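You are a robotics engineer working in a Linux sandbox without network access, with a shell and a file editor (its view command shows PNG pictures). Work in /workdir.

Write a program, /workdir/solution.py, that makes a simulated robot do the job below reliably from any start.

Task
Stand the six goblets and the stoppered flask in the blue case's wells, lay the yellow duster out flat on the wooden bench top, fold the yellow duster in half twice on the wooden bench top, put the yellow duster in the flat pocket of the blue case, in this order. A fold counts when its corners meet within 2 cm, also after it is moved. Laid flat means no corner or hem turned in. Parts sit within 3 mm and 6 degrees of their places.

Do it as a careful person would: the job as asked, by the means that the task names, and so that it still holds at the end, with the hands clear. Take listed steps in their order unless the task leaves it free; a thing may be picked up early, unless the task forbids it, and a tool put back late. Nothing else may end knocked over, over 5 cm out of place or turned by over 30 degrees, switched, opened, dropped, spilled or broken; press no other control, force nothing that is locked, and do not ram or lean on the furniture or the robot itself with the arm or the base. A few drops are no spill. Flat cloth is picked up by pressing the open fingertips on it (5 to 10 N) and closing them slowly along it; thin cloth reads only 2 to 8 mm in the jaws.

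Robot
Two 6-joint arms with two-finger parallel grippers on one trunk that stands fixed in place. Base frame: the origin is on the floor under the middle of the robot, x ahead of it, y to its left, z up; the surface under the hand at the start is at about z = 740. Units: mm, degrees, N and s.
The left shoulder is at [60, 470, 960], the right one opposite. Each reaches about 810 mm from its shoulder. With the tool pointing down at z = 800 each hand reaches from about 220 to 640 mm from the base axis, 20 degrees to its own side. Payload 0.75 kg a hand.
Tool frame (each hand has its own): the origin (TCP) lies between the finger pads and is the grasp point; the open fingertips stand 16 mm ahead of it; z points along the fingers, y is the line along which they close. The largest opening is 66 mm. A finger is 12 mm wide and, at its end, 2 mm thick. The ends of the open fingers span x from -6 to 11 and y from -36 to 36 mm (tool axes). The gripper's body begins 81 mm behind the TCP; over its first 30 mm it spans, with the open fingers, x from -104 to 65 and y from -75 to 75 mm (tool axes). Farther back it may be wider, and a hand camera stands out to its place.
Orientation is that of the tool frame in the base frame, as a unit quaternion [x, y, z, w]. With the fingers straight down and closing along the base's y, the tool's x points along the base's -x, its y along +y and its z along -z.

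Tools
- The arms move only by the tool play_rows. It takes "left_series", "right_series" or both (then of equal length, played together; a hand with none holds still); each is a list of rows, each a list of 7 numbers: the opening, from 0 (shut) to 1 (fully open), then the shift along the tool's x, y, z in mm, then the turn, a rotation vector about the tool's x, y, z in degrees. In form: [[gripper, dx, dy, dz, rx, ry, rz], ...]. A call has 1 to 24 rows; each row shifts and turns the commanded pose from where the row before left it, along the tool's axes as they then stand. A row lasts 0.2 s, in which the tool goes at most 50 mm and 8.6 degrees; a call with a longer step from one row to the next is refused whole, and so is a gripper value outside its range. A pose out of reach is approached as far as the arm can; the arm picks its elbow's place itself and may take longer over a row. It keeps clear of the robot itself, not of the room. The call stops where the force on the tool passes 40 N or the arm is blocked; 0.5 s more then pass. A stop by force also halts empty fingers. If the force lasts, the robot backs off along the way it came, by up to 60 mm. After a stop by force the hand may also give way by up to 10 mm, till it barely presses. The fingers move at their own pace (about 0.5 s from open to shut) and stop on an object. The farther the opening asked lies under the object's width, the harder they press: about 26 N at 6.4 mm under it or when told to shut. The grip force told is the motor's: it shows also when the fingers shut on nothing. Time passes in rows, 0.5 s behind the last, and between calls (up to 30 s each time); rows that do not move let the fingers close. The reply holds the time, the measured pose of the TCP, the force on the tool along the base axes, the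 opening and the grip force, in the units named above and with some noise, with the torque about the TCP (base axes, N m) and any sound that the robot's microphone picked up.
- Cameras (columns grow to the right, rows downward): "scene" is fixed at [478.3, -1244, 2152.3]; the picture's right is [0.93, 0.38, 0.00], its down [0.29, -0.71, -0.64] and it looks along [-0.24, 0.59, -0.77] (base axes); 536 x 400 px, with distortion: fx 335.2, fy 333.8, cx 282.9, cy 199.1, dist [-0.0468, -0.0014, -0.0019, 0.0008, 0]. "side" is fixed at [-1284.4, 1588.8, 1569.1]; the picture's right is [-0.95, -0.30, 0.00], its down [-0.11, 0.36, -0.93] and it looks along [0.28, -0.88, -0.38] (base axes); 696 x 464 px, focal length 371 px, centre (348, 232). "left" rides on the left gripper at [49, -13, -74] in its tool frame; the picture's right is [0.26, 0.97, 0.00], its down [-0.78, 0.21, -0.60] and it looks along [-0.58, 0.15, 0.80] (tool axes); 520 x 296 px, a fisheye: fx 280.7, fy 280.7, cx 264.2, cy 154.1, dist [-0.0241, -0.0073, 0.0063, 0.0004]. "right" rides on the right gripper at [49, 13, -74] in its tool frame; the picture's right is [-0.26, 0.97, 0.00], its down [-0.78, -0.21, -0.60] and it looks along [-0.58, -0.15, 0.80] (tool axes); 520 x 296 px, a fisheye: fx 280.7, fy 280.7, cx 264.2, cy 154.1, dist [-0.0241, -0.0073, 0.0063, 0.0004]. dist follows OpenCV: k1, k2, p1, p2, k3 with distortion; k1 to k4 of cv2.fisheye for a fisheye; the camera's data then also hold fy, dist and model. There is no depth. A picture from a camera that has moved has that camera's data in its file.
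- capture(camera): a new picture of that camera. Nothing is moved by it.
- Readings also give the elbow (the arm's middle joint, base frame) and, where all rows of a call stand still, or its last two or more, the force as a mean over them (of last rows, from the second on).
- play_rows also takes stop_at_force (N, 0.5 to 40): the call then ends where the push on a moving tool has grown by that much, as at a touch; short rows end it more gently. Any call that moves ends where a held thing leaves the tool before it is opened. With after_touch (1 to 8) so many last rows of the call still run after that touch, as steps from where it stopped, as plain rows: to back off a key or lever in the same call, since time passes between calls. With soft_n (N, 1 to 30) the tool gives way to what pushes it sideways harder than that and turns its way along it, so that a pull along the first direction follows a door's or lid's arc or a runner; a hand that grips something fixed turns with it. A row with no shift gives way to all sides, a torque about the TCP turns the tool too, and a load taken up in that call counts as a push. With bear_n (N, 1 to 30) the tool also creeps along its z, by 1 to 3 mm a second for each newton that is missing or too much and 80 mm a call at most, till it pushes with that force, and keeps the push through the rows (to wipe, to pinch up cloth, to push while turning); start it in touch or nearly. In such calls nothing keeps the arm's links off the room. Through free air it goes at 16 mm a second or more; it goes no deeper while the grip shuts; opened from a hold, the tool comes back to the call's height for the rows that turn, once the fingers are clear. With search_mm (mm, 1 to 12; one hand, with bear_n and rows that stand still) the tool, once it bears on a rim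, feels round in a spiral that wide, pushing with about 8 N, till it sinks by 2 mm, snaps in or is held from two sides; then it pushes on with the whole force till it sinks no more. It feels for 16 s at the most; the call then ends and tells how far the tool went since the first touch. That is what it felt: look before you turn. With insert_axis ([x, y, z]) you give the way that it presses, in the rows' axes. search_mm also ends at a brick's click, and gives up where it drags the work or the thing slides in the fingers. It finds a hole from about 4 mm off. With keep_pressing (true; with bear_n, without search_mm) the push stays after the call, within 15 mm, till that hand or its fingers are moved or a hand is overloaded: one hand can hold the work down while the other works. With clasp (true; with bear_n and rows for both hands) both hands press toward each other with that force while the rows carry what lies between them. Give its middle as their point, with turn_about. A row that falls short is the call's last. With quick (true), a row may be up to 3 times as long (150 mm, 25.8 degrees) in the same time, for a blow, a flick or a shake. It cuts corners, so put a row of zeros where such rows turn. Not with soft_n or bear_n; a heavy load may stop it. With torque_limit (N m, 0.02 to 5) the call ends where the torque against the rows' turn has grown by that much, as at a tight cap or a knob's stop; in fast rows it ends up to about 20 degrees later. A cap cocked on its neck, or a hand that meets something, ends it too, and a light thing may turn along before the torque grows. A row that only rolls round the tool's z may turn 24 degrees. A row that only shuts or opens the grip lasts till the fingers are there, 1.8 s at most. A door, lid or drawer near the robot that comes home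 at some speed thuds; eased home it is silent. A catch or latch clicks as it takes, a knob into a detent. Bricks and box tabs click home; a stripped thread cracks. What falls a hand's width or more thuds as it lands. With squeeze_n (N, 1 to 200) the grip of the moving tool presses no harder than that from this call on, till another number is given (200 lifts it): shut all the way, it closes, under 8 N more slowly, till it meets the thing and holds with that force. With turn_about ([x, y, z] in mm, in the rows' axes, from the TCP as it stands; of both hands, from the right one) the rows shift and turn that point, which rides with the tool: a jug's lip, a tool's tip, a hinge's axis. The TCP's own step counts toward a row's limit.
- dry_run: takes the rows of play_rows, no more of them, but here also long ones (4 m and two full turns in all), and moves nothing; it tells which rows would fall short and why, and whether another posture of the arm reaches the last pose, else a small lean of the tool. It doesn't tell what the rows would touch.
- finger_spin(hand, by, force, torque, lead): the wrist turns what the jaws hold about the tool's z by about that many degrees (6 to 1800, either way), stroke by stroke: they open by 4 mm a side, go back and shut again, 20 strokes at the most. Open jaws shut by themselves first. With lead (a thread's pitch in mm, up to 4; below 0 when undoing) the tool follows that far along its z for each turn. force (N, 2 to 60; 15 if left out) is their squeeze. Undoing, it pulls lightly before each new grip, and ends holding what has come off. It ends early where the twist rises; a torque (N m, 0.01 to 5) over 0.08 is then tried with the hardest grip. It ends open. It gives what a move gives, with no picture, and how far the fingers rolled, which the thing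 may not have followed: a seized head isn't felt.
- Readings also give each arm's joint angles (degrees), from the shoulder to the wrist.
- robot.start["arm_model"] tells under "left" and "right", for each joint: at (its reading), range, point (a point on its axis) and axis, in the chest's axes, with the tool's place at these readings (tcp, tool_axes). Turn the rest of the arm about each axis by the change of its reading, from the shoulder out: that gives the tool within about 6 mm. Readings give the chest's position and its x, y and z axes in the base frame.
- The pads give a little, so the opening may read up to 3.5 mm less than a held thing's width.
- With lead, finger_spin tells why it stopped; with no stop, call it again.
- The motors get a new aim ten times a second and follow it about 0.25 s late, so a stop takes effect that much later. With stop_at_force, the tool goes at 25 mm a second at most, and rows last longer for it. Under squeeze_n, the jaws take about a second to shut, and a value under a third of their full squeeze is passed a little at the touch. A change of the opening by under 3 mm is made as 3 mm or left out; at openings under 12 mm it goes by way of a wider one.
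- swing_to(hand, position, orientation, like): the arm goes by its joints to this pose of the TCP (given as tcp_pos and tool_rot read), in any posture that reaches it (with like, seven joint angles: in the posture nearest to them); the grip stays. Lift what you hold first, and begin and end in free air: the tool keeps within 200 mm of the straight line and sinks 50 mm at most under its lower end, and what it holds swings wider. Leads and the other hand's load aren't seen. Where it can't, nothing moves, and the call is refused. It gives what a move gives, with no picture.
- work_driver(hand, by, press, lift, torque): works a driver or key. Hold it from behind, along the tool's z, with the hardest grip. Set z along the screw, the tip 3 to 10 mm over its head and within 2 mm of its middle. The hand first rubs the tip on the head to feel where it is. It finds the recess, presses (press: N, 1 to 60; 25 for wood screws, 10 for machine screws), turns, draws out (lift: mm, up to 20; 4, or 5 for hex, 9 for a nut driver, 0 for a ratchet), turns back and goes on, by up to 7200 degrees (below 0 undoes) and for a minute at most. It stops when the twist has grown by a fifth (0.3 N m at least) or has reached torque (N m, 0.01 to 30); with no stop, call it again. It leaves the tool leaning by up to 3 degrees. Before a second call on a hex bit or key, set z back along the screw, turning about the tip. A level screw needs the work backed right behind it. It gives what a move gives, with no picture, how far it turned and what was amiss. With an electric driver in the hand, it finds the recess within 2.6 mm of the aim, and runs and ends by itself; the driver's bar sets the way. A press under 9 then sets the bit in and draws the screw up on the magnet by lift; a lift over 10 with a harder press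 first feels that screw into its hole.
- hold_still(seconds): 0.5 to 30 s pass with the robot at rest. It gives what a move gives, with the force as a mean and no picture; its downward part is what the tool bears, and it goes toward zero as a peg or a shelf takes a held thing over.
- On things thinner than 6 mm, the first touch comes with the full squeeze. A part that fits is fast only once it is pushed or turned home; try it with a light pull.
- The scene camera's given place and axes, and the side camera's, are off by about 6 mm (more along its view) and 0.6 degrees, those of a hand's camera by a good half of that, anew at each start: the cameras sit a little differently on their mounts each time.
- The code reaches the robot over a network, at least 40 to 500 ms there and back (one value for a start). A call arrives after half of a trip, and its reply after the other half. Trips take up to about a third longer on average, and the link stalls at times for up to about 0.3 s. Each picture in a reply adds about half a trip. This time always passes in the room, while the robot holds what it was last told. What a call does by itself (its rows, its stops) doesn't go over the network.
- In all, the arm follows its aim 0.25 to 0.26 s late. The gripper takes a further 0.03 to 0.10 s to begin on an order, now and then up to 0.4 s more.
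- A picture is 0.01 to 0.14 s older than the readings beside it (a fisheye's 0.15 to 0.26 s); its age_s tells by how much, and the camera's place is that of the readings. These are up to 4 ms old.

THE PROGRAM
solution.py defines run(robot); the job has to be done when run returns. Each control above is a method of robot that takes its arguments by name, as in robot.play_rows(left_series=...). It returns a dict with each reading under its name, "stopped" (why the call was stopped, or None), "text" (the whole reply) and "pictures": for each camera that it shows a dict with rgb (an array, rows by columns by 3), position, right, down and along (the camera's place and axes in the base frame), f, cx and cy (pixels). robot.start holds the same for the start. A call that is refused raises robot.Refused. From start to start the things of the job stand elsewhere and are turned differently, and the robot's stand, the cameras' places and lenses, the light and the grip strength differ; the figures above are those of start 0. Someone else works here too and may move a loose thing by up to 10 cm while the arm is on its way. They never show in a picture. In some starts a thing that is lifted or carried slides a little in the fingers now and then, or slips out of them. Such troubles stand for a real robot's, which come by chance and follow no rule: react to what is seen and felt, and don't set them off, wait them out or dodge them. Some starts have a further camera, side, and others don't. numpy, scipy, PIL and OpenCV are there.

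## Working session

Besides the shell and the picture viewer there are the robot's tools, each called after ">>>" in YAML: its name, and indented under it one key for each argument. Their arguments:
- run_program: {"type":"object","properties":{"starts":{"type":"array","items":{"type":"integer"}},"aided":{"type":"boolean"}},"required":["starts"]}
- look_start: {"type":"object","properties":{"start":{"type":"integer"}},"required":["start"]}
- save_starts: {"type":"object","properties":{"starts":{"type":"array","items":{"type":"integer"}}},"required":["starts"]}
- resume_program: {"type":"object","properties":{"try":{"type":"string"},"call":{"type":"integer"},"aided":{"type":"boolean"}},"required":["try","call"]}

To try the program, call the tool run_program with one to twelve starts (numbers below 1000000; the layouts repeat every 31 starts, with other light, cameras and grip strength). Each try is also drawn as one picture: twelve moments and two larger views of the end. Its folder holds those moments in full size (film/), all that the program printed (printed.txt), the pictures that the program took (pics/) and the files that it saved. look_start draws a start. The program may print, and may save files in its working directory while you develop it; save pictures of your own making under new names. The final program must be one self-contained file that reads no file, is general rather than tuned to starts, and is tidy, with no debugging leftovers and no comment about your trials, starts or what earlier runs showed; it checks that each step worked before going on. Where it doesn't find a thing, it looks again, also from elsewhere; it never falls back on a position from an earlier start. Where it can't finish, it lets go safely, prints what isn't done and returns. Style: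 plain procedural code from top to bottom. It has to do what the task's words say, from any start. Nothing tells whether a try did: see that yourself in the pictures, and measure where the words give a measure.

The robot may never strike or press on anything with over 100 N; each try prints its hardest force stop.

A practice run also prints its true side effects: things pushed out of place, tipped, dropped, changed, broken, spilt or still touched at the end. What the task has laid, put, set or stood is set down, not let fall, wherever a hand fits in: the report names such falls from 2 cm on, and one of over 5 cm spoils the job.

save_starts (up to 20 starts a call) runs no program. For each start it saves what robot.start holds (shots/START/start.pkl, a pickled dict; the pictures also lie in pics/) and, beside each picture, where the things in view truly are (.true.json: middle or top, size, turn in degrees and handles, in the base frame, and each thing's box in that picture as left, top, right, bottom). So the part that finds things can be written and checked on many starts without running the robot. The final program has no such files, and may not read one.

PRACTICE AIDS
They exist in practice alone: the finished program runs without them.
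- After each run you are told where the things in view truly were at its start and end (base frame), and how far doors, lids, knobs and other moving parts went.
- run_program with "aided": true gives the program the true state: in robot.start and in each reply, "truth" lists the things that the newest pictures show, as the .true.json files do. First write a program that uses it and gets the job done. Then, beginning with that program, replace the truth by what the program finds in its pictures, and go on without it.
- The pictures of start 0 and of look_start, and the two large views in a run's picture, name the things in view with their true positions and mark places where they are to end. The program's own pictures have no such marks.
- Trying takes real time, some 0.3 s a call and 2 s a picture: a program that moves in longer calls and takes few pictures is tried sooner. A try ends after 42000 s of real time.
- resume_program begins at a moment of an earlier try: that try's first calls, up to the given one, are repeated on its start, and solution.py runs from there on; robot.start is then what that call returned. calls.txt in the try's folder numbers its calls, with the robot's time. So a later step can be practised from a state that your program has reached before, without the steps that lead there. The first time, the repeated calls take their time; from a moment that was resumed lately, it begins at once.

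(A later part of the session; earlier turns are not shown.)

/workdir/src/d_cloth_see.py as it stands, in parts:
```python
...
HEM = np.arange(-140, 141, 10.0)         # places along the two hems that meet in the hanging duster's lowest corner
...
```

>>> run_program:
  starts: [0,2,3,4,7,9,10,13,14,19,22,24]
  aided: true

```text
start 0: the program ran to its end; ended at 964 s after 479 calls; force stops 0; side effects: none; picture: runs/080_start0/film.png
truly, at the start (base frame, mm): small goblet middle [298.0, -294.0, 782.0], turned -166.0 degrees; small goblet middle [320.0, -360.0, 782.0], turned -90.0 degrees; small goblet middle [403.0, -401.0, 782.0], turned -44.0 degrees; small goblet middle [371.0, -333.0, 782.0], turned 104.0 degrees; small goblet middle [476.0, -309.0, 782.0], turned 21.0 degrees; small goblet middle [460.0, -360.0, 782.0], turned -90.0 degrees; engraved flask middle [555.0, -275.0, 805.0], turned -90.0 degrees; flask stopper middle [586.0, -402.0, 771.0], turned -147.0 degrees; yellow duster middle [487.0, 283.0, 756.0], its own corners [[417.0, 275.0, 741.0], [419.0, 335.0, 764.0], [610.0, 336.0, 741.0], [460.0, 209.0, 745.0]], 25% lying open; wooden bench top top [630.0, 10.0, 740.0], turned 90.0 degrees; flat pocket of the blue case top [384.0, -117.0, 756.0], turned 90.0 degrees; goblet set board middle [445.0, -210.0, 753.0], turned -90.0 degrees; blue presentation case middle [445.0, -117.0, 767.0], turned -90.0 degrees; goblet set leaflet middle [797.0, -202.0, 873.0], turned -97.0 degrees
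truly, at the end (base frame, mm): small goblet middle [298.0, -294.0, 782.0], turned -166.0 degrees; small goblet middle [320.0, -360.0, 782.0], turned -90.0 degrees; small goblet middle [403.0, -401.0, 782.0], turned -44.0 degrees; small goblet middle [371.0, -333.0, 782.0], turned 104.0 degrees; small goblet middle [476.0, -309.0, 782.0], turned 21.0 degrees; small goblet middle [460.0, -360.0, 782.0], turned -90.0 degrees; engraved flask middle [555.0, -275.0, 805.0], turned -90.0 degrees; flask stopper middle [586.0, -402.0, 771.0], turned -147.0 degrees; yellow duster middle [374.0, -114.0, 762.0], its own corners [[444.0, -65.0, 761.0], [445.0, -72.0, 760.0], [451.0, -55.0, 758.0], [449.0, -57.0, 758.0]], 25% lying open; wooden bench top top [630.0, 10.0, 740.0], turned 90.0 degrees; flat pocket of the blue case top [385.0, -117.0, 756.0], turned 90.0 degrees; blue presentation case middle [445.0, -117.0, 767.0], turned -90.0 degrees; goblet set board middle [445.0, -210.0, 753.0], turned -90.0 degrees
The duster is begun again: its halves came out unequal.
The duster is begun again: the corners do not meet after the first fold.

start 2: the program ran to its end; ended at 1962 s after 1002 calls; force stops 1, the hardest at 41 N; side effects: none; picture: runs/080_start2/film.png
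truly, at the start (base frame, mm): small goblet middle [305.0, -217.0, 782.0], turned -112.0 degrees; small goblet middle [479.0, -200.0, 782.0], turned -168.0 degrees; small goblet middle [372.0, -164.0, 782.0], turned -90.0 degrees; small goblet middle [386.0, -233.0, 782.0], turned 71.0 degrees; small goblet middle [505.0, -263.0, 782.0], turned -132.0 degrees; small goblet middle [431.0, -289.0, 782.0], turned -109.0 degrees; engraved flask middle [569.0, -190.0, 805.0], turned -136.0 degrees; flask stopper middle [563.0, -327.0, 751.0], turned -158.0 degrees; yellow duster middle [533.0, 387.0, 755.0], its own corners [[471.0, 319.0, 741.0], [438.0, 377.0, 758.0], [609.0, 474.0, 741.0], [569.0, 309.0, 748.0]], 31% lying open; wooden bench top top [630.0, 110.0, 740.0], turned 90.0 degrees; flat pocket of the blue case top [385.0, -17.0, 756.0], turned 90.0 degrees; goblet set board middle [445.0, -110.0, 753.0], turned -90.0 degrees; blue presentation case middle [445.0, -17.0, 767.0], turned -90.0 degrees
truly, at the end (base frame, mm): small goblet middle [305.0, -217.0, 782.0], turned -112.0 degrees; small goblet middle [479.0, -200.0, 782.0], turned -168.0 degrees; small goblet middle [372.0, -164.0, 782.0], turned -90.0 degrees; small goblet middle [386.0, -233.0, 782.0], turned 71.0 degrees; small goblet middle [505.0, -263.0, 782.0], turned -132.0 degrees; small goblet middle [431.0, -289.0, 782.0], turned -109.0 degrees; engraved flask middle [569.0, -190.0, 805.0], turned -136.0 degrees; flask stopper middle [563.0, -327.0, 751.0], turned -158.0 degrees; yellow duster middle [351.0, 172.0, 758.0], its own corners [[467.0, 107.0, 743.0], [308.0, 154.0, 761.0], [290.0, 238.0, 743.0], [329.0, 108.0, 741.0]], 20% lying open; wooden bench top top [630.0,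 110.0, 740.0], turned 90.0 degrees; flat pocket of the blue case top [385.0, -25.0, 756.0], turned 91.0 degrees; blue presentation case middle [445.0, -24.0, 767.0], turned -89.0 degrees; goblet set board middle [445.0, -110.0, 753.0], turned -90.0 degrees
The duster is begun again: the way to the duster is not free.
The duster is begun again: no two neighbouring corners were found.
The duster is begun again: no two neighbouring corners were found.
                        ^^^^^^^^^^^^^^^^^^^^^^^^^^^^^^^
SystemError: dev budget

start 3: the program ran to its end; ended at 2173 s after 904 calls; force stops 0; side effects: none; picture: runs/080_start3/film.png
truly, at the start (base frame, mm): small goblet middle [522.0, -309.0, 782.0], turned 81.0 degrees; small goblet middle [310.0, -241.0, 782.0], turned -147.0 degrees; small goblet middle [375.0, -161.0, 782.0], turned -26.0 degrees; small goblet middle [423.0, -244.0, 782.0], turned -159.0 degrees; small goblet middle [484.0, -172.0, 782.0], turned -30.0 degrees; small goblet middle [450.0, -302.0, 782.0], turned -76.0 degrees; engraved flask middle [555.0, -175.0, 805.0], turned -90.0 degrees; flask stopper middle [511.0, -257.0, 771.0], turned 36.0 degrees; yellow duster middle [518.0, 335.0, 757.0], its own corners [[425.0, 293.0, 741.0], [437.0, 372.0, 741.0], [604.0, 340.0, 741.0], [515.0, 242.0, 741.0]], 29% lying open; wooden bench top top [630.0, 110.0, 740.0], turned 90.0 degrees; flat pocket of the blue case top [384.0, -17.0, 756.0], turned 90.0 degrees; goblet set board middle [445.0, -110.0, 753.0], turned -90.0 degrees; blue presentation case middle [445.0, -17.0, 767.0], turned -90.0 degrees
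truly, at the end (base frame, mm): small goblet middle [522.0, -309.0, 782.0], turned 81.0 degrees; small goblet middle [310.0, -241.0, 782.0], turned -147.0 degrees; small goblet middle [375.0, -161.0, 782.0], turned -26.0 degrees; small goblet middle [423.0, -244.0, 782.0], turned -159.0 degrees; small goblet middle [484.0, -172.0, 782.0], turned -30.0 degrees; small goblet middle [450.0, -302.0, 782.0], turned -76.0 degrees; engraved flask middle [555.0, -175.0, 805.0], turned -90.0 degrees; flask stopper middle [511.0, -257.0, 771.0], turned 36.0 degrees; yellow duster middle [349.0, 169.0, 757.0], its own corners [[284.0, 146.0, 745.0], [302.0, 203.0, 766.0], [391.0, 117.0, 777.0], [326.0, 196.0, 776.0]], 17% lying open; wooden bench top top [630.0, 110.0, 740.0], turned 90.0 degrees; flat pocket of the blue case top [384.0, -17.0, 756.0], turned 90.0 degrees; goblet set board middle [445.0, -110.0, 753.0], turned -90.0 degrees
truly, parts that move: brown carton left bottom flap turns from 90 (shut) to 0 (open) degrees: 0 at the start, 0 to 0 on the way, 0 at the end; brown carton front bottom flap turns from 90 (shut) to 0 (open) degrees: 0 at the start, 0 to 0 on the way, 0 at the end
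The duster is begun again: no two neighbouring corners were found.
The duster is begun again: no two neighbouring corners were found.
                        ^^^^^^^^^^^^^^^^^^^^^^^^^^^^^^^
SystemError: dev budget

start 4: the program ran to its end; ended at 922 s after 438 calls; force stops 0; side effects: none; picture: runs/080_start4/film.png
truly, at the start (base frame, mm): small goblet middle [295.0, -262.0, 782.0], turned -166.0 degrees; small goblet middle [303.0, -333.0, 782.0], turned -4.0 degrees; small goblet middle [498.0, -204.0, 782.0], turned -86.0 degrees; small goblet middle [410.0, -313.0, 782.0], turned 13.0 degrees; small goblet middle [443.0, -256.0, 782.0], turned 39.0 degrees; small goblet middle [549.0, -399.0, 756.0], turned -2.0 degrees; engraved flask middle [587.0, -225.0, 805.0], turned 38.0 degrees; flask stopper middle [487.0, -391.0, 751.0], turned 5.0 degrees; yellow duster middle [582.0, 328.0, 755.0], its own corners [[500.0, 244.0, 751.0], [493.0, 325.0, 741.0], [648.0, 371.0, 741.0], [619.0, 240.0, 741.0]], 29% lying open; wooden bench top top [630.0, 60.0, 740.0], turned 90.0 degrees; flat pocket of the blue case top [385.0, -67.0, 756.0], turned 90.0 degrees; goblet set board middle [445.0, -160.0, 753.0], turned -90.0 degrees; blue presentation case middle [445.0, -67.0, 767.0], turned -90.0 degrees
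truly, at the end (base frame, mm): small goblet middle [295.0, -262.0, 782.0], turned -166.0 degrees; small goblet middle [303.0, -333.0, 782.0], turned -4.0 degrees; small goblet middle [498.0, -204.0, 782.0], turned -86.0 degrees; small goblet middle [410.0, -313.0, 782.0], turned 12.0 degrees; small goblet middle [443.0, -256.0, 782.0], turned 39.0 degrees; small goblet middle [549.0, -399.0, 756.0], turned -2.0 degrees; engraved flask middle [587.0, -225.0, 805.0], turned 38.0 degrees; flask stopper middle [487.0, -391.0, 751.0], turned 5.0 degrees; yellow duster middle [382.0, -66.0, 763.0], its own corners [[443.0, -1.0, 765.0], [444.0, 1.0, 761.0], [442.0, 1.0, 758.0], [429.0, 1.0, 765.0]], 24% lying open; wooden bench top top [630.0, 60.0, 740.0], turned 90.0 degrees; flat pocket of the blue case top [385.0, -67.0, 756.0], turned 90.0 degrees; blue presentation case middle [445.0, -67.0, 767.0], turned -90.0 degrees; goblet set board middle [445.0, -160.0, 753.0], turned -90.0 degrees
The duster is begun again: its halves came out unequal.

start 7: the program ran to its end; ended at 1635 s after 815 calls; force stops 0; side effects: none; picture: runs/080_start7/film.png
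truly, at the start (base frame, mm): small goblet middle [320.0, -225.0, 782.0], turned -90.0 degrees; small goblet middle [300.0, -315.0, 782.0], turned 123.0 degrees; small goblet middle [395.0, -257.0, 782.0], turned 174.0 degrees; small goblet middle [390.0, -310.0, 782.0], turned -90.0 degrees; small goblet middle [377.0, -401.0, 756.0], turned -178.0 degrees; small goblet middle [478.0, -341.0, 782.0], turned -76.0 degrees; engraved flask middle [555.0, -225.0, 805.0], turned -90.0 degrees; flask stopper middle [514.0, -292.0, 771.0], turned -81.0 degrees; yellow duster middle [554.0, 333.0, 758.0], its own corners [[448.0, 322.0, 741.0], [501.0, 378.0, 746.0], [657.0, 340.0, 741.0], [588.0, 249.0, 741.0]], 26% lying open; wooden bench top top [630.0, 60.0, 740.0], turned 90.0 degrees; flat pocket of the blue case top [384.0, -67.0, 756.0], turned 90.0 degrees; goblet set board middle [445.0, -160.0, 753.0], turned -90.0 degrees; blue presentation case middle [445.0, -67.0, 767.0], turned -90.0 degrees
truly, at the end (base frame, mm): small goblet middle [320.0, -225.0, 782.0], turned -90.0 degrees; small goblet middle [300.0, -315.0, 782.0], turned 123.0 degrees; small goblet middle [395.0, -257.0, 782.0], turned 174.0 degrees; small goblet middle [390.0, -310.0, 782.0], turned -90.0 degrees; small goblet middle [377.0, -401.0, 756.0], turned -178.0 degrees; small goblet middle [478.0, -341.0, 782.0], turned -76.0 degrees; engraved flask middle [555.0, -225.0, 805.0], turned -90.0 degrees; flask stopper middle [514.0, -292.0, 771.0], turned -81.0 degrees; yellow duster middle [384.0, -65.0, 761.0], its own corners [[453.0, -5.0, 767.0], [456.0, -6.0, 759.0], [449.0, -5.0, 759.0], [449.0, -3.0, 758.0]], 25% lying open; wooden bench top top [630.0, 60.0, 740.0],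 turned 90.0 degrees; flat pocket of the blue case top [385.0, -67.0, 756.0], turned 90.0 degrees; blue presentation case middle [445.0, -67.0, 767.0], turned -90.0 degrees; goblet set board middle [445.0, -160.0, 753.0], turned -90.0 degrees
The duster is begun again: its halves came out unequal.
The duster is begun again: its halves came out unequal.
The duster is begun again: its halves came out unequal.
The duster is begun again: its halves came out unequal.
The duster is begun again: the corners do not meet after the second fold.
The duster is begun again: its halves came out unequal.

start 9: the program ran to its end; ended at 1089 s after 532 calls; force stops 0; side effects: none; picture: runs/080_start9/film.png
truly, at the start (base frame, mm): small goblet middle [324.0, -156.0, 782.0], turned 138.0 degrees; small goblet middle [320.0, -260.0, 782.0], turned -90.0 degrees; small goblet middle [405.0, -156.0, 782.0], turned -37.0 degrees; small goblet middle [401.0, -240.0, 782.0], turned -93.0 degrees; small goblet middle [475.0, -166.0, 782.0], turned 5.0 degrees; small goblet middle [460.0, -260.0, 782.0], turned -90.0 degrees; engraved flask middle [555.0, -175.0, 805.0], turned -90.0 degrees; flask stopper middle [559.0, -229.0, 771.0], turned 105.0 degrees; yellow duster middle [578.0, 420.0, 755.0], its own corners [[518.0, 352.0, 741.0], [495.0, 411.0, 768.0], [646.0, 511.0, 741.0], [614.0, 341.0, 752.0]], 28% lying open; wooden bench top top [630.0, 110.0, 740.0], turned 90.0 degrees; flat pocket of the blue case top [384.0, -17.0, 756.0], turned 90.0 degrees; goblet set board middle [445.0, -110.0, 753.0], turned -90.0 degrees; blue presentation case middle [445.0, -17.0, 767.0], turned -90.0 degrees
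truly, at the end (base frame, mm): small goblet middle [324.0, -156.0, 782.0], turned 138.0 degrees; small goblet middle [320.0, -260.0, 782.0], turned -90.0 degrees; small goblet middle [405.0, -156.0, 782.0], turned -37.0 degrees; small goblet middle [401.0, -240.0, 782.0], turned -93.0 degrees; small goblet middle [475.0, -166.0, 782.0], turned 5.0 degrees; small goblet middle [460.0, -260.0, 782.0], turned -90.0 degrees; engraved flask middle [555.0, -175.0, 805.0], turned -90.0 degrees; flask stopper middle [559.0, -229.0, 771.0], turned 105.0 degrees; yellow duster middle [442.0, 317.0, 741.0], its own corners [[474.0, 128.0, 741.0], [630.0, 346.0, 741.0], [416.0, 509.0, 741.0], [251.0, 287.0, 741.0]], 99% lying open; wooden bench top top [630.0, 110.0, 740.0], turned 90.0 degrees; flat pocket of the blue case top [384.0, -17.0, 756.0], turned 90.0 degrees
truly, parts that move: light switch rocker turns from -7 (shut) to 7 (open) degrees: 7 at the start, 7 to 7 on the way, 7 at the end
The duster is begun again: the right hand cannot reach the bench beside the case.
The duster is begun again: the right hand cannot reach the bench beside the case.
The duster is begun again: the right hand cannot reach the bench beside the case.
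The duster is begun again: the right hand cannot reach the bench beside the case.
The duster is begun again: the right hand cannot reach the bench beside the case.
The duster is begun again: the right hand cannot reach the bench beside the case.
The duster is begun again: the right hand cannot reach the bench beside the case.
The duster is begun again: the right hand cannot reach the bench beside the case.
The duster is begun again: the right hand cannot reach the bench beside the case.
The duster is begun again: the right hand cannot reach the bench beside the case.
The duster is begun again: the right hand cannot reach the bench beside the case.
The duster is begun again: the right hand cannot reach the bench beside the case.
The duster is begun again: the right hand cannot reach the bench beside the case.
The duster is begun again: the right hand cannot reach the bench beside the case.
The duster is begun again: the right hand cannot reach the bench beside the case.
The duster is begun again: the right hand cannot reach the bench beside the case.
The duster is begun again: the right hand cannot reach the bench beside the case.
The duster is begun again: the right hand cannot reach the bench beside the case.
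The duster is begun again: the right hand cannot reach the bench beside the case.
 been begun too often")
<run_path>.Trouble: the duster has been begun too often

start 10: the program ran to its end; ended at 974 s after 444 calls; force stops 0; side effects: none; picture: runs/080_start10/film.png
truly, at the start (base frame, mm): small goblet middle [320.0, -225.0, 782.0], turned -90.0 degrees; small goblet middle [447.0, -221.0, 782.0], turned 29.0 degrees; small goblet middle [394.0, -347.0, 782.0], turned 39.0 degrees; small goblet middle [350.0, -282.0, 782.0], turned -166.0 degrees; small goblet middle [458.0, -311.0, 782.0], turned 89.0 degrees; small goblet middle [585.0, -356.0, 782.0], turned 30.0 degrees; engraved flask middle [550.0, -210.0, 805.0], turned 12.0 degrees; flask stopper middle [343.0, -353.0, 771.0], turned 18.0 degrees; yellow duster middle [537.0, 264.0, 760.0], its own corners [[469.0, 244.0, 741.0], [479.0, 316.0, 743.0], [641.0, 262.0, 741.0], [564.0, 185.0, 741.0]], 22% lying open; wooden bench top top [630.0, 60.0, 740.0], turned 90.0 degrees; flat pocket of the blue case top [385.0, -67.0, 756.0], turned 90.0 degrees; blue presentation case middle [445.0, -67.0, 767.0], turned -90.0 degrees; goblet set board middle [445.0, -160.0, 753.0], turned -90.0 degrees
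truly, at the end (base frame, mm): small goblet middle [320.0, -225.0, 782.0], turned -90.0 degrees; small goblet middle [447.0, -221.0, 782.0], turned 29.0 degrees; small goblet middle [394.0, -347.0, 782.0], turned 39.0 degrees; small goblet middle [350.0, -282.0, 782.0], turned -166.0 degrees; small goblet middle [458.0, -311.0, 782.0], turned 89.0 degrees; small goblet middle [585.0, -356.0, 782.0], turned 30.0 degrees; engraved flask middle [550.0, -210.0, 805.0], turned 12.0 degrees; flask stopper middle [343.0, -353.0, 771.0], turned 18.0 degrees; yellow duster middle [384.0, -68.0, 763.0], its own corners [[442.0, -8.0, 760.0], [456.0, -10.0, 760.0], [456.0, -9.0, 761.0], [440.0, -9.0, 759.0]], 24% lying open; wooden bench top top [630.0, 60.0, 740.0], turned 90.0 degrees; flat pocket of the blue case top [385.0, -67.0, 756.0], turned 90.0 degrees; blue presentation case middle [445.0, -67.0, 767.0], turned -90.0 degrees; goblet set board middle [445.0, -160.0, 753.0], turned -90.0 degrees

start 13: the program ran to its end; ended at 947 s after 472 calls; force stops 0; side effects: none; picture: runs/080_start13/film.png
truly, at the start (base frame, mm): small goblet middle [320.0, -275.0, 782.0], turned -90.0 degrees; small goblet middle [332.0, -334.0, 782.0], turned 93.0 degrees; small goblet middle [374.0, -265.0, 782.0], turned 101.0 degrees; small goblet middle [420.0, -341.0, 782.0], turned -163.0 degrees; small goblet middle [504.0, -295.0, 782.0], turned 19.0 degrees; small goblet middle [504.0, -361.0, 782.0], turned 126.0 degrees; engraved flask middle [586.0, -266.0, 805.0], turned 74.0 degrees; flask stopper middle [386.0, -401.0, 771.0], turned -123.0 degrees; yellow duster middle [555.0, 274.0, 757.0], its own corners [[447.0, 268.0, 741.0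], [501.0, 313.0, 769.0], [649.0, 287.0, 741.0], [554.0, 190.0, 741.0]], 25% lying open; wooden bench top top [630.0, 10.0, 740.0], turned 90.0 degrees; flat pocket of the blue case top [385.0, -117.0, 756.0], turned 90.0 degrees; goblet set board middle [445.0, -210.0, 753.0], turned -90.0 degrees; blue presentation case middle [445.0, -117.0, 767.0], turned -90.0 degrees
truly, at the end (base frame, mm): small goblet middle [320.0, -275.0, 782.0], turned -90.0 degrees; small goblet middle [332.0, -334.0, 782.0], turned 93.0 degrees; small goblet middle [374.0, -265.0, 782.0], turned 101.0 degrees; small goblet middle [420.0, -341.0, 782.0], turned -163.0 degrees; small goblet middle [504.0, -295.0, 782.0], turned 19.0 degrees; small goblet middle [504.0, -361.0, 782.0], turned 126.0 degrees; engraved flask middle [586.0, -266.0, 805.0], turned 74.0 degrees; flask stopper middle [386.0, -401.0, 771.0], turned -123.0 degrees; yellow duster middle [381.0, -117.0, 761.0], its own corners [[444.0, -51.0, 758.0], [448.0, -58.0, 766.0], [453.0, -56.0, 768.0], [447.0, -58.0, 769.0]], 25% lying open; wooden bench top top [630.0, 10.0, 740.0], turned 90.0 degrees; flat pocket of the blue case top [385.0, -117.0, 756.0], turned 90.0 degrees; blue presentation case middle [445.0, -117.0, 767.0], turned -90.0 degrees; goblet set board middle [445.0, -210.0, 753.0], turned -90.0 degrees
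The duster is begun again: its halves came out unequal.
The duster is begun again: its halves came out unequal.

start 14: the program ran to its end; ended at 2446 s after 1026 calls; force stops 0; side effects: none; picture: runs/080_start14/film.png
truly, at the start (base frame, mm): small goblet middle [320.0, -225.0, 782.0], turned -90.0 degrees; small goblet middle [308.0, -347.0, 782.0], turned -51.0 degrees; small goblet middle [453.0, -279.0, 782.0], turned -154.0 degrees; small goblet middle [379.0, -278.0, 782.0], turned 48.0 degrees; small goblet middle [460.0, -225.0, 782.0], turned -90.0 degrees; small goblet middle [492.0, -338.0, 782.0], turned 10.0 degrees; engraved flask middle [555.0, -225.0, 805.0], turned -90.0 degrees; flask stopper middle [620.0, -396.0, 751.0], turned -135.0 degrees; yellow duster middle [581.0, 344.0, 757.0], its own corners [[504.0, 335.0, 741.0], [515.0, 412.0, 741.0], [668.0, 326.0, 741.0], [557.0, 255.0, 741.0]], 27% lying open; wooden bench top top [630.0, 60.0, 740.0], turned 90.0 degrees; flat pocket of the blue case top [384.0, -67.0, 756.0], turned 90.0 degrees; goblet set board middle [445.0, -160.0, 753.0], turned -90.0 degrees; blue presentation case middle [445.0, -67.0, 767.0], turned -90.0 degrees
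truly, at the end (base frame, mm): small goblet middle [320.0, -225.0, 782.0], turned -90.0 degrees; small goblet middle [308.0, -347.0, 782.0], turned -51.0 degrees; small goblet middle [453.0, -279.0, 782.0], turned -154.0 degrees; small goblet middle [379.0, -278.0, 782.0], turned 48.0 degrees; small goblet middle [460.0, -225.0, 782.0], turned -90.0 degrees; small goblet middle [492.0, -338.0, 782.0], turned 10.0 degrees; engraved flask middle [555.0, -225.0, 805.0], turned -90.0 degrees; flask stopper middle [620.0, -396.0, 751.0], turned -135.0 degrees; yellow duster middle [382.0, -65.0, 763.0], its own corners [[458.0, -24.0, 763.0], [454.0, -13.0, 766.0], [448.0, -7.0, 767.0], [444.0, -7.0, 764.0]], 24% lying open; wooden bench top top [630.0, 60.0, 740.0], turned 90.0 degrees; flat pocket of the blue case top [385.0, -67.0, 756.0], turned 90.0 degrees; blue presentation case middle [445.0, -67.0, 767.0], turned -90.0 degrees; goblet set board middle [445.0, -160.0, 753.0], turned -90.0 degrees
The duster is begun again: the corners do not meet after the second fold.
The duster is begun again: no two neighbouring corners were found.

start 19: the program ran to its end; ended at 955 s after 454 calls; force stops 0; side effects: none; picture: runs/080_start19/film.png
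truly, at the start (base frame, mm): small goblet middle [320.0, -275.0, 782.0], turned -90.0 degrees; small goblet middle [320.0, -360.0, 782.0], turned -90.0 degrees; small goblet middle [384.0, -306.0, 782.0], turned -37.0 degrees; small goblet middle [390.0, -360.0, 782.0], turned -90.0 degrees; small goblet middle [460.0, -275.0, 782.0], turned -90.0 degrees; small goblet middle [484.0, -383.0, 782.0], turned -72.0 degrees; engraved flask middle [555.0, -275.0, 805.0], turned -90.0 degrees; yellow duster middle [553.0, 290.0, 758.0], its own corners [[478.0, 210.0, 741.0], [478.0, 306.0, 748.0], [635.0, 355.0, 741.0], [568.0, 200.0, 741.0]], 28% lying open; wooden bench top top [630.0, 10.0, 740.0], turned 90.0 degrees; flat pocket of the blue case top [385.0, -117.0, 756.0], turned 90.0 degrees; goblet set board middle [445.0, -210.0, 753.0], turned -90.0 degrees; blue presentation case middle [445.0, -117.0, 767.0], turned -90.0 degrees
truly, at the end (base frame, mm): small goblet middle [320.0, -275.0, 782.0], turned -90.0 degrees; small goblet middle [320.0, -360.0, 782.0], turned -90.0 degrees; small goblet middle [384.0, -306.0, 782.0], turned -37.0 degrees; small goblet middle [390.0, -360.0, 782.0], turned -90.0 degrees; small goblet middle [460.0, -275.0, 782.0], turned -90.0 degrees; small goblet middle [484.0, -383.0, 782.0], turned -72.0 degrees; engraved flask middle [555.0, -275.0, 805.0], turned -90.0 degrees; flask stopper middle [562.0, -405.0, 771.0], turned 35.0 degrees; yellow duster middle [388.0, -119.0, 769.0], its own corners [[449.0, -49.0, 760.0], [454.0, -55.0, 763.0], [443.0, -58.0, 759.0], [449.0, -74.0, 757.0]], 23% lying open; wooden bench top top [630.0, 10.0, 740.0], turned 90.0 degrees; flat pocket of the blue case top [385.0,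 -117.0, 756.0], turned 90.0 degrees; blue presentation case middle [445.0, -117.0, 767.0], turned -90.0 degrees; goblet set board middle [445.0, -210.0, 753.0], turned -90.0 degrees

start 22: the program ran to its end; ended at 1142 s after 526 calls; force stops 0; side effects: none; picture: runs/080_start22/film.png
truly, at the start (base frame, mm): small goblet middle [320.0, -275.0, 782.0], turned -90.0 degrees; small goblet middle [355.0, -349.0, 782.0], turned -94.0 degrees; small goblet middle [428.0, -297.0, 782.0], turned 174.0 degrees; small goblet middle [543.0, -328.0, 782.0], turned -130.0 degrees; small goblet middle [584.0, -267.0, 782.0], turned -166.0 degrees; small goblet middle [465.0, -380.0, 782.0], turned -97.0 degrees; engraved flask middle [525.0, -264.0, 805.0], turned -180.0 degrees; flask stopper middle [524.0, -396.0, 771.0], turned -174.0 degrees; yellow duster middle [566.0, 228.0, 757.0], its own corners [[506.0, 159.0, 741.0], [489.0, 231.0, 760.0], [641.0, 290.0, 741.0], [592.0, 130.0, 747.0]], 31% lying open; wooden bench top top [630.0, 10.0, 740.0], turned 90.0 degrees; flat pocket of the blue case top [385.0, -117.0, 756.0], turned 90.0 degrees; goblet set board middle [445.0, -210.0, 753.0], turned -90.0 degrees; blue presentation case middle [445.0, -117.0, 767.0], turned -90.0 degrees
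truly, at the end (base frame, mm): small goblet middle [320.0, -275.0, 782.0], turned -90.0 degrees; small goblet middle [355.0, -349.0, 782.0], turned -94.0 degrees; small goblet middle [428.0, -297.0, 782.0], turned 174.0 degrees; small goblet middle [543.0, -328.0, 782.0], turned -130.0 degrees; small goblet middle [584.0, -267.0, 782.0], turned -166.0 degrees; small goblet middle [465.0, -380.0, 782.0], turned -97.0 degrees; engraved flask middle [525.0, -264.0, 805.0], turned -180.0 degrees; flask stopper middle [524.0, -396.0, 771.0], turned -174.0 degrees; yellow duster middle [385.0, -111.0, 768.0], its own corners [[448.0, -46.0, 761.0], [443.0, -52.0, 766.0], [445.0, -43.0, 762.0], [451.0, -59.0, 760.0]], 22% lying open; wooden bench top top [630.0, 10.0, 740.0], turned 90.0 degrees; flat pocket of the blue case top [385.0, -117.0, 756.0], turned 90.0 degrees; blue presentation case middle [445.0, -117.0, 767.0], turned -90.0 degrees; goblet set board middle [445.0, -210.0, 753.0], turned -90.0 degrees
The duster is begun again: its halves came out unequal.
The duster is begun again: its halves came out unequal.
The duster is begun again: its halves came out unequal.

start 24: the program ran to its end; ended at 2992 s after 1342 calls; force stops 8, the hardest at 49 N; side effects: none; picture: runs/080_start24/film.png
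truly, at the start (base frame, mm): small goblet middle [335.0, -293.0, 782.0], turned 47.0 degrees; small goblet middle [516.0, -243.0, 782.0], turned 160.0 degrees; small goblet middle [390.0, -175.0, 782.0], turned -90.0 degrees; small goblet middle [390.0, -260.0, 782.0], turned -90.0 degrees; small goblet middle [470.0, -154.0, 782.0], turned -14.0 degrees; small goblet middle [576.0, -353.0, 756.0], turned -1.0 degrees; engraved flask middle [544.0, -170.0, 805.0], turned 56.0 degrees; flask stopper middle [461.0, -287.0, 771.0], turned 161.0 degrees; yellow duster middle [486.0, 386.0, 758.0], its own corners [[388.0, 339.0, 746.0], [429.0, 398.0, 771.0], [577.0, 476.0, 741.0], [550.0, 327.0, 746.0]], 25% lying open; wooden bench top top [630.0, 110.0, 740.0], turned 90.0 degrees; flat pocket of the blue case top [385.0, -17.0, 756.0], turned 90.0 degrees; goblet set board middle [445.0, -110.0, 753.0], turned -90.0 degrees; blue presentation case middle [445.0, -17.0, 767.0], turned -90.0 degrees
truly, at the end (base frame, mm): small goblet middle [335.0, -298.0, 782.0], turned 48.0 degrees; small goblet middle [516.0, -246.0, 782.0], turned 161.0 degrees; small goblet middle [393.0, -197.0, 782.0], turned -101.0 degrees; small goblet middle [390.0, -264.0, 782.0], turned -90.0 degrees; small goblet middle [476.0, -192.0, 782.0], turned -31.0 degrees; small goblet middle [576.0, -353.0, 756.0], turned -1.0 degrees; engraved flask middle [547.0, -195.0, 805.0], turned 46.0 degrees; flask stopper middle [461.0, -291.0, 771.0], turned 162.0 degrees; yellow duster middle [359.0, 519.0, 746.0], its own corners [[408.0, 436.0, 745.0], [423.0, 452.0, 741.0], [413.0, 449.0, 742.0], [415.0, 462.0, 741.0]], 27% lying open; wooden bench top top [630.0, 110.0, 740.0],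 turned 90.0 degrees; flat pocket of the blue case top [402.0, -82.0, 756.0], turned 94.0 degrees; goblet set board middle [444.0, -114.0, 753.0], turned -90.0 degrees
The duster is begun again: its halves came out unequal.
The duster is begun again: the flat duster could not be slid within both hands' reach.
The duster is begun again: the way to the duster is not free.
The duster is begun again: its halves came out unequal.
The duster is begun again: the corners do not meet after the first fold.
The duster is begun again: no two neighbouring corners were found.
The duster is begun again: the corners do not meet after the second fold.
                        ^^^^^^^^^^^^^^^^^^^^^^^^^^^^^^^
SystemError: dev budget
```

```bash
cd /workdir && cp -r src v/src_080
cat dg.sh; for s in 0 4 7 10 13 14 19 22; do echo "== $s"; grep -h "FOLD1\|FOLD2\|PACKED\|turned\|clamp tip\|real time" runs/080_start$s/log.txt | sed -e 's/corners \[\[.*\]\] APART/APART/' | cut -c1-130; done
```

```text
#!/bin/bash
# dg.sh RUN : digest
for r in /workdir/runs/$1*; do echo "== ${r##*/}"; grep -h "SET DONE\|SPREAD\|MISHAP\|FLAT\|TENT\|FOLD\|PACKED\|STOPPED\|NOT CLEAR\|real time\|File\|trouble\|over the edge" $r/log.txt | sed 's/\.0\b//g; s/, /,/g; s/np.float64//g; s/corners \[\[.*\]\] //; s/ {}//; s/area [0-9]* //' | cut -c1-150; done
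== 0
[236 445s] FOLD1 area 38953 sides [124, 293, 148, 281] dents [3, 15, 9, 2] open 0.48 APART [15, 19]
[394 764s] FOLD1 area 37061 sides [146, 282, 118, 275] dents [1, 6, 5, 2] open 0.48 APART [6, 24]
[431 843s] clamp tip [370.5 617.2 744.1] 2.2 [-7.6 -8.9 11.6] [369. 619. 741. -91.  56. -90.]
[439 860s] FOLD2 area 20213 sides [141, 141, 141, 142] dents [1, 3, 3, 7] open 0.26 APART [5, 5, 10, 12, 16, 20]
[453 900s] turned area 19910 sides [141, 143, 141, 137] dents [6, 3, 3, 2] open 0.26 APART [5, 7, 11, 12, 15, 20]
[466 926s] clamp tip [420.1 615.2 744.4] 4.2 [-9.1 -8.8 11.1] [420. 619. 741. -90.  56. -90.]
[478 962s] PACKED area 19025 sides [145, 136, 127, 142] dents [10, 7, 2, 1] open 0.25 APART [3, 7, 10, 13, 16, 18]
[479 964s] real time 2734
== 4
[344 702s] FOLD1 area 38020 sides [140, 290, 134, 270] dents [3, 14, 9, 11] open 0.49 APART [7, 11]
[393 811s] clamp tip [374.5 665.3 743.1] 2.1 [-6.5 -8.9 10.2] [374. 667. 741. -91.  56. -90.]
[401 827s] FOLD2 area 20873 sides [141, 150, 146, 140] dents [2, 10, 5, 4] open 0.27 APART [4, 9, 12, 14, 17, 25]
[414 864s] turned area 20837 sides [140, 142, 149, 145] dents [4, 3, 11, 5] open 0.27 APART [5, 9, 13, 13, 17, 25]
[425 887s] clamp tip [417.  665.4 744.3] 3.6 [-8.2 -9.4 11.6] [416. 667. 741. -89.  56. -90.]
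[437 920s] PACKED area 17643 sides [145, 135, 114, 139] dents [9, 1, 3, 5] open 0.24 APART [4, 5, 7, 14, 15, 16]
[438 922s] real time 2783
== 7
[453 880s] FOLD1 area 37356 sides [129, 288, 135, 280] dents [3, 8, 6, 16] open 0.48 APART [8, 11]
[496 985s] clamp tip [373.1 666.4 746.6] 2.6 [ -8.8 -10.5  14.1] [372. 668. 741. -90.  56. -90.]
[504 1000s] FOLD2 area 21875 sides [133, 157, 146, 155] dents [9, 3, 1, 5] open 0.28 APART [7, 12, 20, 27, 31, 38]
[735 1448s] FOLD1 area 36878 sides [142, 276, 121, 283] dents [3, 6, 4, 8] open 0.48 APART [2, 4]
[769 1523s] clamp tip [369.6 666.4 747.3] 2.2 [ -9.4 -10.6  16.9] [370. 668. 741. -91.  56. -90.]
[777 1538s] FOLD2 area 20731 sides [140, 148, 145, 140] dents [5, 5, 4, 2] open 0.25 APART [1, 6, 8, 9, 9, 10]
[790 1574s] turned area 21062 sides [142, 143, 148, 145] dents [3, 5, 5, 3] open 0.25 APART [2, 6, 8, 8, 8, 9]
[802 1598s] clamp tip [413.1 662.1 747.7] 3.1 [-10.2 -11.   18.4] [411. 668. 741. -89.  52. -90.]
[814 1633s] PACKED area 19622 sides [141, 134, 143, 141] dents [3, 3, 4, 4] open 0.25 APART [2, 7, 8, 9, 9, 10]
[815 1635s] real time 4458
== 10
[362 781s] FOLD1 area 40285 sides [139, 282, 144, 282] dents [1, 3, 6, 4] open 0.50 APART [3, 6]
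[400 861s] clamp tip [380.8 667.5 745. ] 2.7 [ -8.6 -11.1  14.5] [380. 668. 741. -94.  56. -90.]
[408 876s] FOLD2 area 20912 sides [145, 142, 146, 144] dents [9, 3, 3, 1] open 0.26 APART [2, 2, 9, 9, 10, 10]
[420 914s] turned area 21052 sides [144, 147, 142, 145] dents [2, 10, 4, 2] open 0.27 APART [2, 2, 9, 9, 10, 10]
[431 938s] clamp tip [413.7 664.5 745.4] 3.9 [ -9.7 -11.3  13.6] [412. 668. 741. -90.  56. -90.]
[443 972s] PACKED area 17834 sides [147, 136, 111, 144] dents [8, 2, 3, 3] open 0.24 APART [1, 2, 14, 14, 16, 16]
[444 974s] real time 2643
== 13
[379 739s] FOLD1 area 38535 sides [145, 286, 132, 276] dents [12, 5, 7, 9] open 0.48 APART [4, 10]
[428 840s] clamp tip [379.4 608.1 743.6] 2.0 [-7.7 -8.8 11.4] [378. 610. 741. -92.  56. -90.]
[436 856s] FOLD2 area 19647 sides [136, 144, 143, 137] dents [9, 3, 4, 4] open 0.26 APART [3, 5, 8, 8, 8, 9]
[448 889s] turned area 19727 sides [138, 136, 143, 145] dents [5, 10, 3, 4] open 0.25 APART [2, 5, 8, 8, 9, 9]
[459 913s] clamp tip [413.2 607.5 744.4] 3.2 [-8.7 -9.  11.7] [412. 610. 741. -90.  56. -90.]
[471 946s] PACKED area 19000 sides [139, 134, 137, 137] dents [3, 0, 1, 3] open 0.25 APART [3, 6, 6, 11, 13, 14]
[472 947s] real time 2718
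== 14
[348 831s] FOLD1 area 38870 sides [137, 290, 138, 276] dents [0, 1, 13, 7] open 0.50 APART [11, 25]
[388 926s] clamp tip [392.7 655.7 743.9] 2.0 [-7.3 -9.3  9.9] [392. 656. 741. -94.  56. -90.]
[396 944s] FOLD2 area 19921 sides [145, 150, 141, 127] dents [2, 9, 4, 6] open 0.25 APART [7, 8, 16, 19, 20, 24]
[954 2251s] FOLD1 area 38411 sides [139, 281, 133, 280] dents [3, 1, 8, 5] open 0.50 APART [6, 7]
[981 2326s] clamp tip [392.3 655.1 742.7] 3.5 [-7.5 -9.  10.8] [393. 656. 741. -94.  56. -90.]
[989 2342s] FOLD2 area 19985 sides [139, 145, 143, 137] dents [0, 9, 3, 4] open 0.25 APART [6, 7, 10, 12, 16, 16]
[1002 2382s] turned area 20073 sides [137, 139, 146, 142] dents [4, 0, 8, 4] open 0.26 APART [3, 6, 10, 11, 16, 16]
[1013 2409s] clamp tip [413.4 653.4 745.8] 3.2 [-7.9 -9.3 14.5] [413. 656. 741. -90.  56. -90.]
[1025 2444s] PACKED area 17784 sides [138, 138, 121, 137] dents [4, 1, 9, 1] open 0.24 APART [5, 9, 12, 12, 20, 22]
[1026 2446s] real time 7393
== 19
[373 761s] FOLD1 area 39741 sides [140, 285, 143, 273] dents [1, 11, 7, 5] open 0.50 APART [9, 16]
[410 846s] clamp tip [380.3 614.  743.6] 2.8 [-7.5 -8.8 11.4] [379. 616. 741. -92.  56. -90.]
[418 861s] FOLD2 area 21063 sides [144, 144, 144, 147] dents [11, 3, 1, 1] open 0.26 APART [5, 10, 12, 14, 19, 23]
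[430 897s] turned area 21207 sides [148, 148, 143, 143] dents [2, 14, 4, 0] open 0.27 APART [4, 10, 13, 14, 20, 24]
[441 921s] clamp tip [409.9 612.9 744.7] 3.4 [-6.3 -6.7  9.9] [408. 616. 741. -89.  56. -90.]
[453 953s] PACKED area 17700 sides [135, 135, 124, 144] dents [10, 5, 7, 9] open 0.23 APART [8, 11, 12, 17, 21, 25]
[454 955s] real time 2765
== 22
[436 925s] FOLD1 area 39813 sides [138, 284, 145, 279] dents [6, 7, 9, 3] open 0.49 APART [11, 14]
[482 1025s] clamp tip [389.4 605.3 742.6] 1.9 [-7.6 -7.6  8.6] [389. 605. 741. -93.  56. -90.]
[490 1041s] FOLD2 area 19518 sides [134, 140, 144, 138] dents [6, 4, 2, 4] open 0.25 APART [4, 7, 8, 9, 11, 13]
[502 1079s] turned area 19706 sides [140, 135, 140, 145] dents [5, 5, 4, 2] open 0.26 APART [5, 7, 8, 9, 11, 14]
[513 1104s] clamp tip [418.  601.5 743.9] 3.0 [-7.5 -8.1 10. ] [417. 604. 741. -89.  56. -90.]
[525 1140s] PACKED area 16934 sides [115, 135, 126, 146] dents [8, 2, 6, 3] open 0.22 APART [4, 9, 10, 12, 13, 17]
[526 1142s] real time 2843
```

```bash
cd /workdir && for s in 0 4 7 10 13 14 19 22; do echo "== $s"; grep -h "SPREAD\|MISHAP\|FLAT\|TENT\|over the edge\| hung \|clamped [0-9]" runs/080_start$s/log.txt | sed 's/\.0\b//g; s/, /,/g; s/np.float64//g; s/corners \[\[.*\]\] sides.*//; s/corners in tool.*//; s/ {}//; s/area [0-9]* //; s/top [0-9]*//' | cut -c1-90 | tr '\n' ' '; echo; done
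```

```text
== 0
[31 44s] SPREAD [57 105s] clamped 1.6 span 231  [80 149s] clamped 1.6 span 226  [105 205s] hung open 0.15   [124 247s] FLAT open 0.97   [148 285s] TENT excess {'left': (7.1),'right': (-14.8)} along 4.4 [157 305s] MISHAP its halves came out unequal [199 381s] FLAT open 0.98   [223 419s] TENT excess {'left': (6.3),'right': (-8.5)} along 3.9 [237 446s] MISHAP the corners do not meet after the first fold [246 463s] SPREAD [272 520s] clamped 1.6 span 195  [295 563s] clamped 1.6 span 262  [318 614s] hung open 0.13   [346 675s] FLAT open 0.98   [381 738s] TENT excess {'left': (-1.3),'right': (0)} along 11.7 
== 4
[31 45s] SPREAD [56 96s] clamped 1.7 span 153  [79 147s] clamped 1.7 span 238  [124 239s] clamped 1.7 span 246  [157 307s] clamped 1.7 span 309  [179 357s] clamped 1.7 span 307  [202 409s] clamped 1.9 span 236  [226 468s] hung open 0.14   [245 514s] FLAT open 0.98   [269 552s] TENT excess {'left': (10.2),'right': (nan)} along 12.9 [278 573s] MISHAP its halves came out unequal [297 611s] FLAT open 0.99   [331 674s] TENT excess {'left': (7.2),'right': (1.9)} along 4.7 
== 7
[31 42s] SPREAD [56 96s] clamped 1.6 span 190  [79 145s] clamped 1.8 span 251  [113 217s] clamped 1.6 span 255  [138 280s] hung open 0.14   [174 362s] FLAT open 0.97   [205 413s] TENT excess {'left': (8.5),'right': (-21.9)} along -2.4 [214 433s] MISHAP its halves came out unequal [225 452s] FLAT open 0.97   [266 526s] TENT excess {'left': (12.3),'right': (-23.4)} along -9.3 [275 545s] MISHAP its halves came out unequal [291 573s] FLAT open 0.98   [324 637s] TENT excess {'left': (-6.4),'right': (27.8)} along 29.5 [333 657s] MISHAP its halves came out unequal [349 685s] FLAT open 0.97   [382 748s] TENT excess {'left': (12.1),'right': (2.8)} along 8.6 [391 767s] MISHAP its halves came out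 unequal [407 795s] FLAT open 0.98   [440 852s] TENT excess {'left': (1.4),'right': (-6.9)} along 9.3 [505 1001s] MISHAP the corners do not meet after the second fold [516 1017s] SPREAD [542 1070s] clamped 1.6 span 268  [588 1150s] clamped 1.6 span 259  [612 1207s] hung open 0.11   [631 1252s] FLAT open 0.97   [664 1309s] TENT excess {'left': (-6),'right': (-20.7)} along 0.1 [673 1329s] MISHAP its halves came out unequal [689 1356s] FLAT open 0.96   [722 1421s] TENT excess {'left': (-4.7),'right': (1)} along 12.5 
== 10
[31 47s] SPREAD [57 102s] clamped 1.6 span 211  [80 148s] clamped 1.6 span 244  [113 219s] clamped 1.6 span 239  [146 288s] clamped 1.6 span 298  [168 335s] clamped 1.6 span 295  [192 384s] clamped 1.5 span 237  [217 448s] hung open 0.13   [313 682s] over the edge open 0.93   [323 701s] FLAT open 0.99   [348 748s] TENT excess {'left': (9.9),'right': (8.6)} along 4.5 
== 13
[31 42s] SPREAD [57 93s] clamped 1.7 span 199  [99 178s] clamped 1.7 span 220  [124 241s] hung open 0.16   [135 264s] SPREAD [172 334s] clamped 1.7 span 216  [195 379s] clamped 1.7 span 258  [219 437s] hung open 0.11   [238 481s] FLAT open 0.98   [262 521s] TENT excess {'left': (2.2),'right': (8.1)} along 13.1 [271 540s] MISHAP its halves came out unequal [287 570s] FLAT open 0.98   [311 605s] TENT excess {'left': (7),'right': (-17)} along -5.2 [315 614s] MISHAP its halves came out unequal [331 647s] FLAT open 0.98   [365 709s] TENT excess {'left': (-10.1),'right': (-6.8)} along 8 
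== 14
[31 51s] SPREAD [57 118s] clamped 1.5 span 96  [80 170s] clamped 1.5 span 263  [114 252s] clamped 1.7 span 269  [147 328s] clamped 1.4 span 312  [169 383s] clamped 1.7 span 303  [192 435s] clamped 1.5 span 255  [215 500s] hung open 0.15   [297 718s] over the edge open 0.77   [311 753s] FLAT open 0.99   [335 799s] TENT excess {'left': (10.7),'right': (4.6)} along 4 [397 946s] MISHAP the corners do not meet after the second fold [408 962s] SPREAD [434 1019s] clamped 1.5 span 290  [457 1070s] clamped 1.5 span 248  [502 1181s] clamped 1.7 span 242  [547 1289s] clamped 1.5 span 285  [569 1339s] clamped 1.7 span 305  [592 1396s] clamped 1.8 span 265  [637 1502s] clamped 1.5 span 261  [671 1582s] clamped 1.5 span 252  [683 1613s] MISHAP no two neighbouring corners were found [696 1643s] SPREAD [722 1705s] clamped 1.5 span 256  [776 1825s] clamped 1.5 span 255  [799 1886s] hung open 0.16   [910 2162s] over the edge open 0.82   [917 2179s] FLAT open 0.99   [941 2219s] TENT excess {'left': (12.4),'right': (4.4)} along -6.6 
== 19
[31 44s] SPREAD [58 108s] clamped 1.6 span 223  [81 153s] clamped 1.6 span 253  [115 226s] clamped 1.9 span 249  [149 296s] clamped 1.6 span 308  [171 339s] clamped 1.6 span 297  [194 384s] clamped 1.6 span 245  [219 447s] hung open 0.14   [310 642s] over the edge open 0.9   [320 661s] FLAT open 0.98   [360 734s] TENT excess {'left': (3.9),'right': (-11.4)} along 6.4 
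== 22
[31 48s] SPREAD [94 187s] clamped 8.9 span 234  [149 305s] clamped 1.5 span 258  [172 362s] hung open 0.14   [211 467s] FLAT open 0.97   [243 527s] TENT excess {'left': (5.2),'right': (-13.6)} along 6.9 [253 550s] MISHAP its halves came out unequal [269 584s] FLAT open 0.99   [293 626s] TENT excess {'left': (-3.9),'right': (18.3)} along 22 [303 649s] MISHAP its halves came out unequal [339 732s] FLAT open 0.97   [372 794s] TENT excess {'left': (-13.4),'right': (2)} along 21.8 [381 815s] MISHAP its halves came out unequal [398 850s] FLAT open 0.97   [422 893s] TENT excess {'left': (9.5),'right': (0.7)} along 4.5 
```

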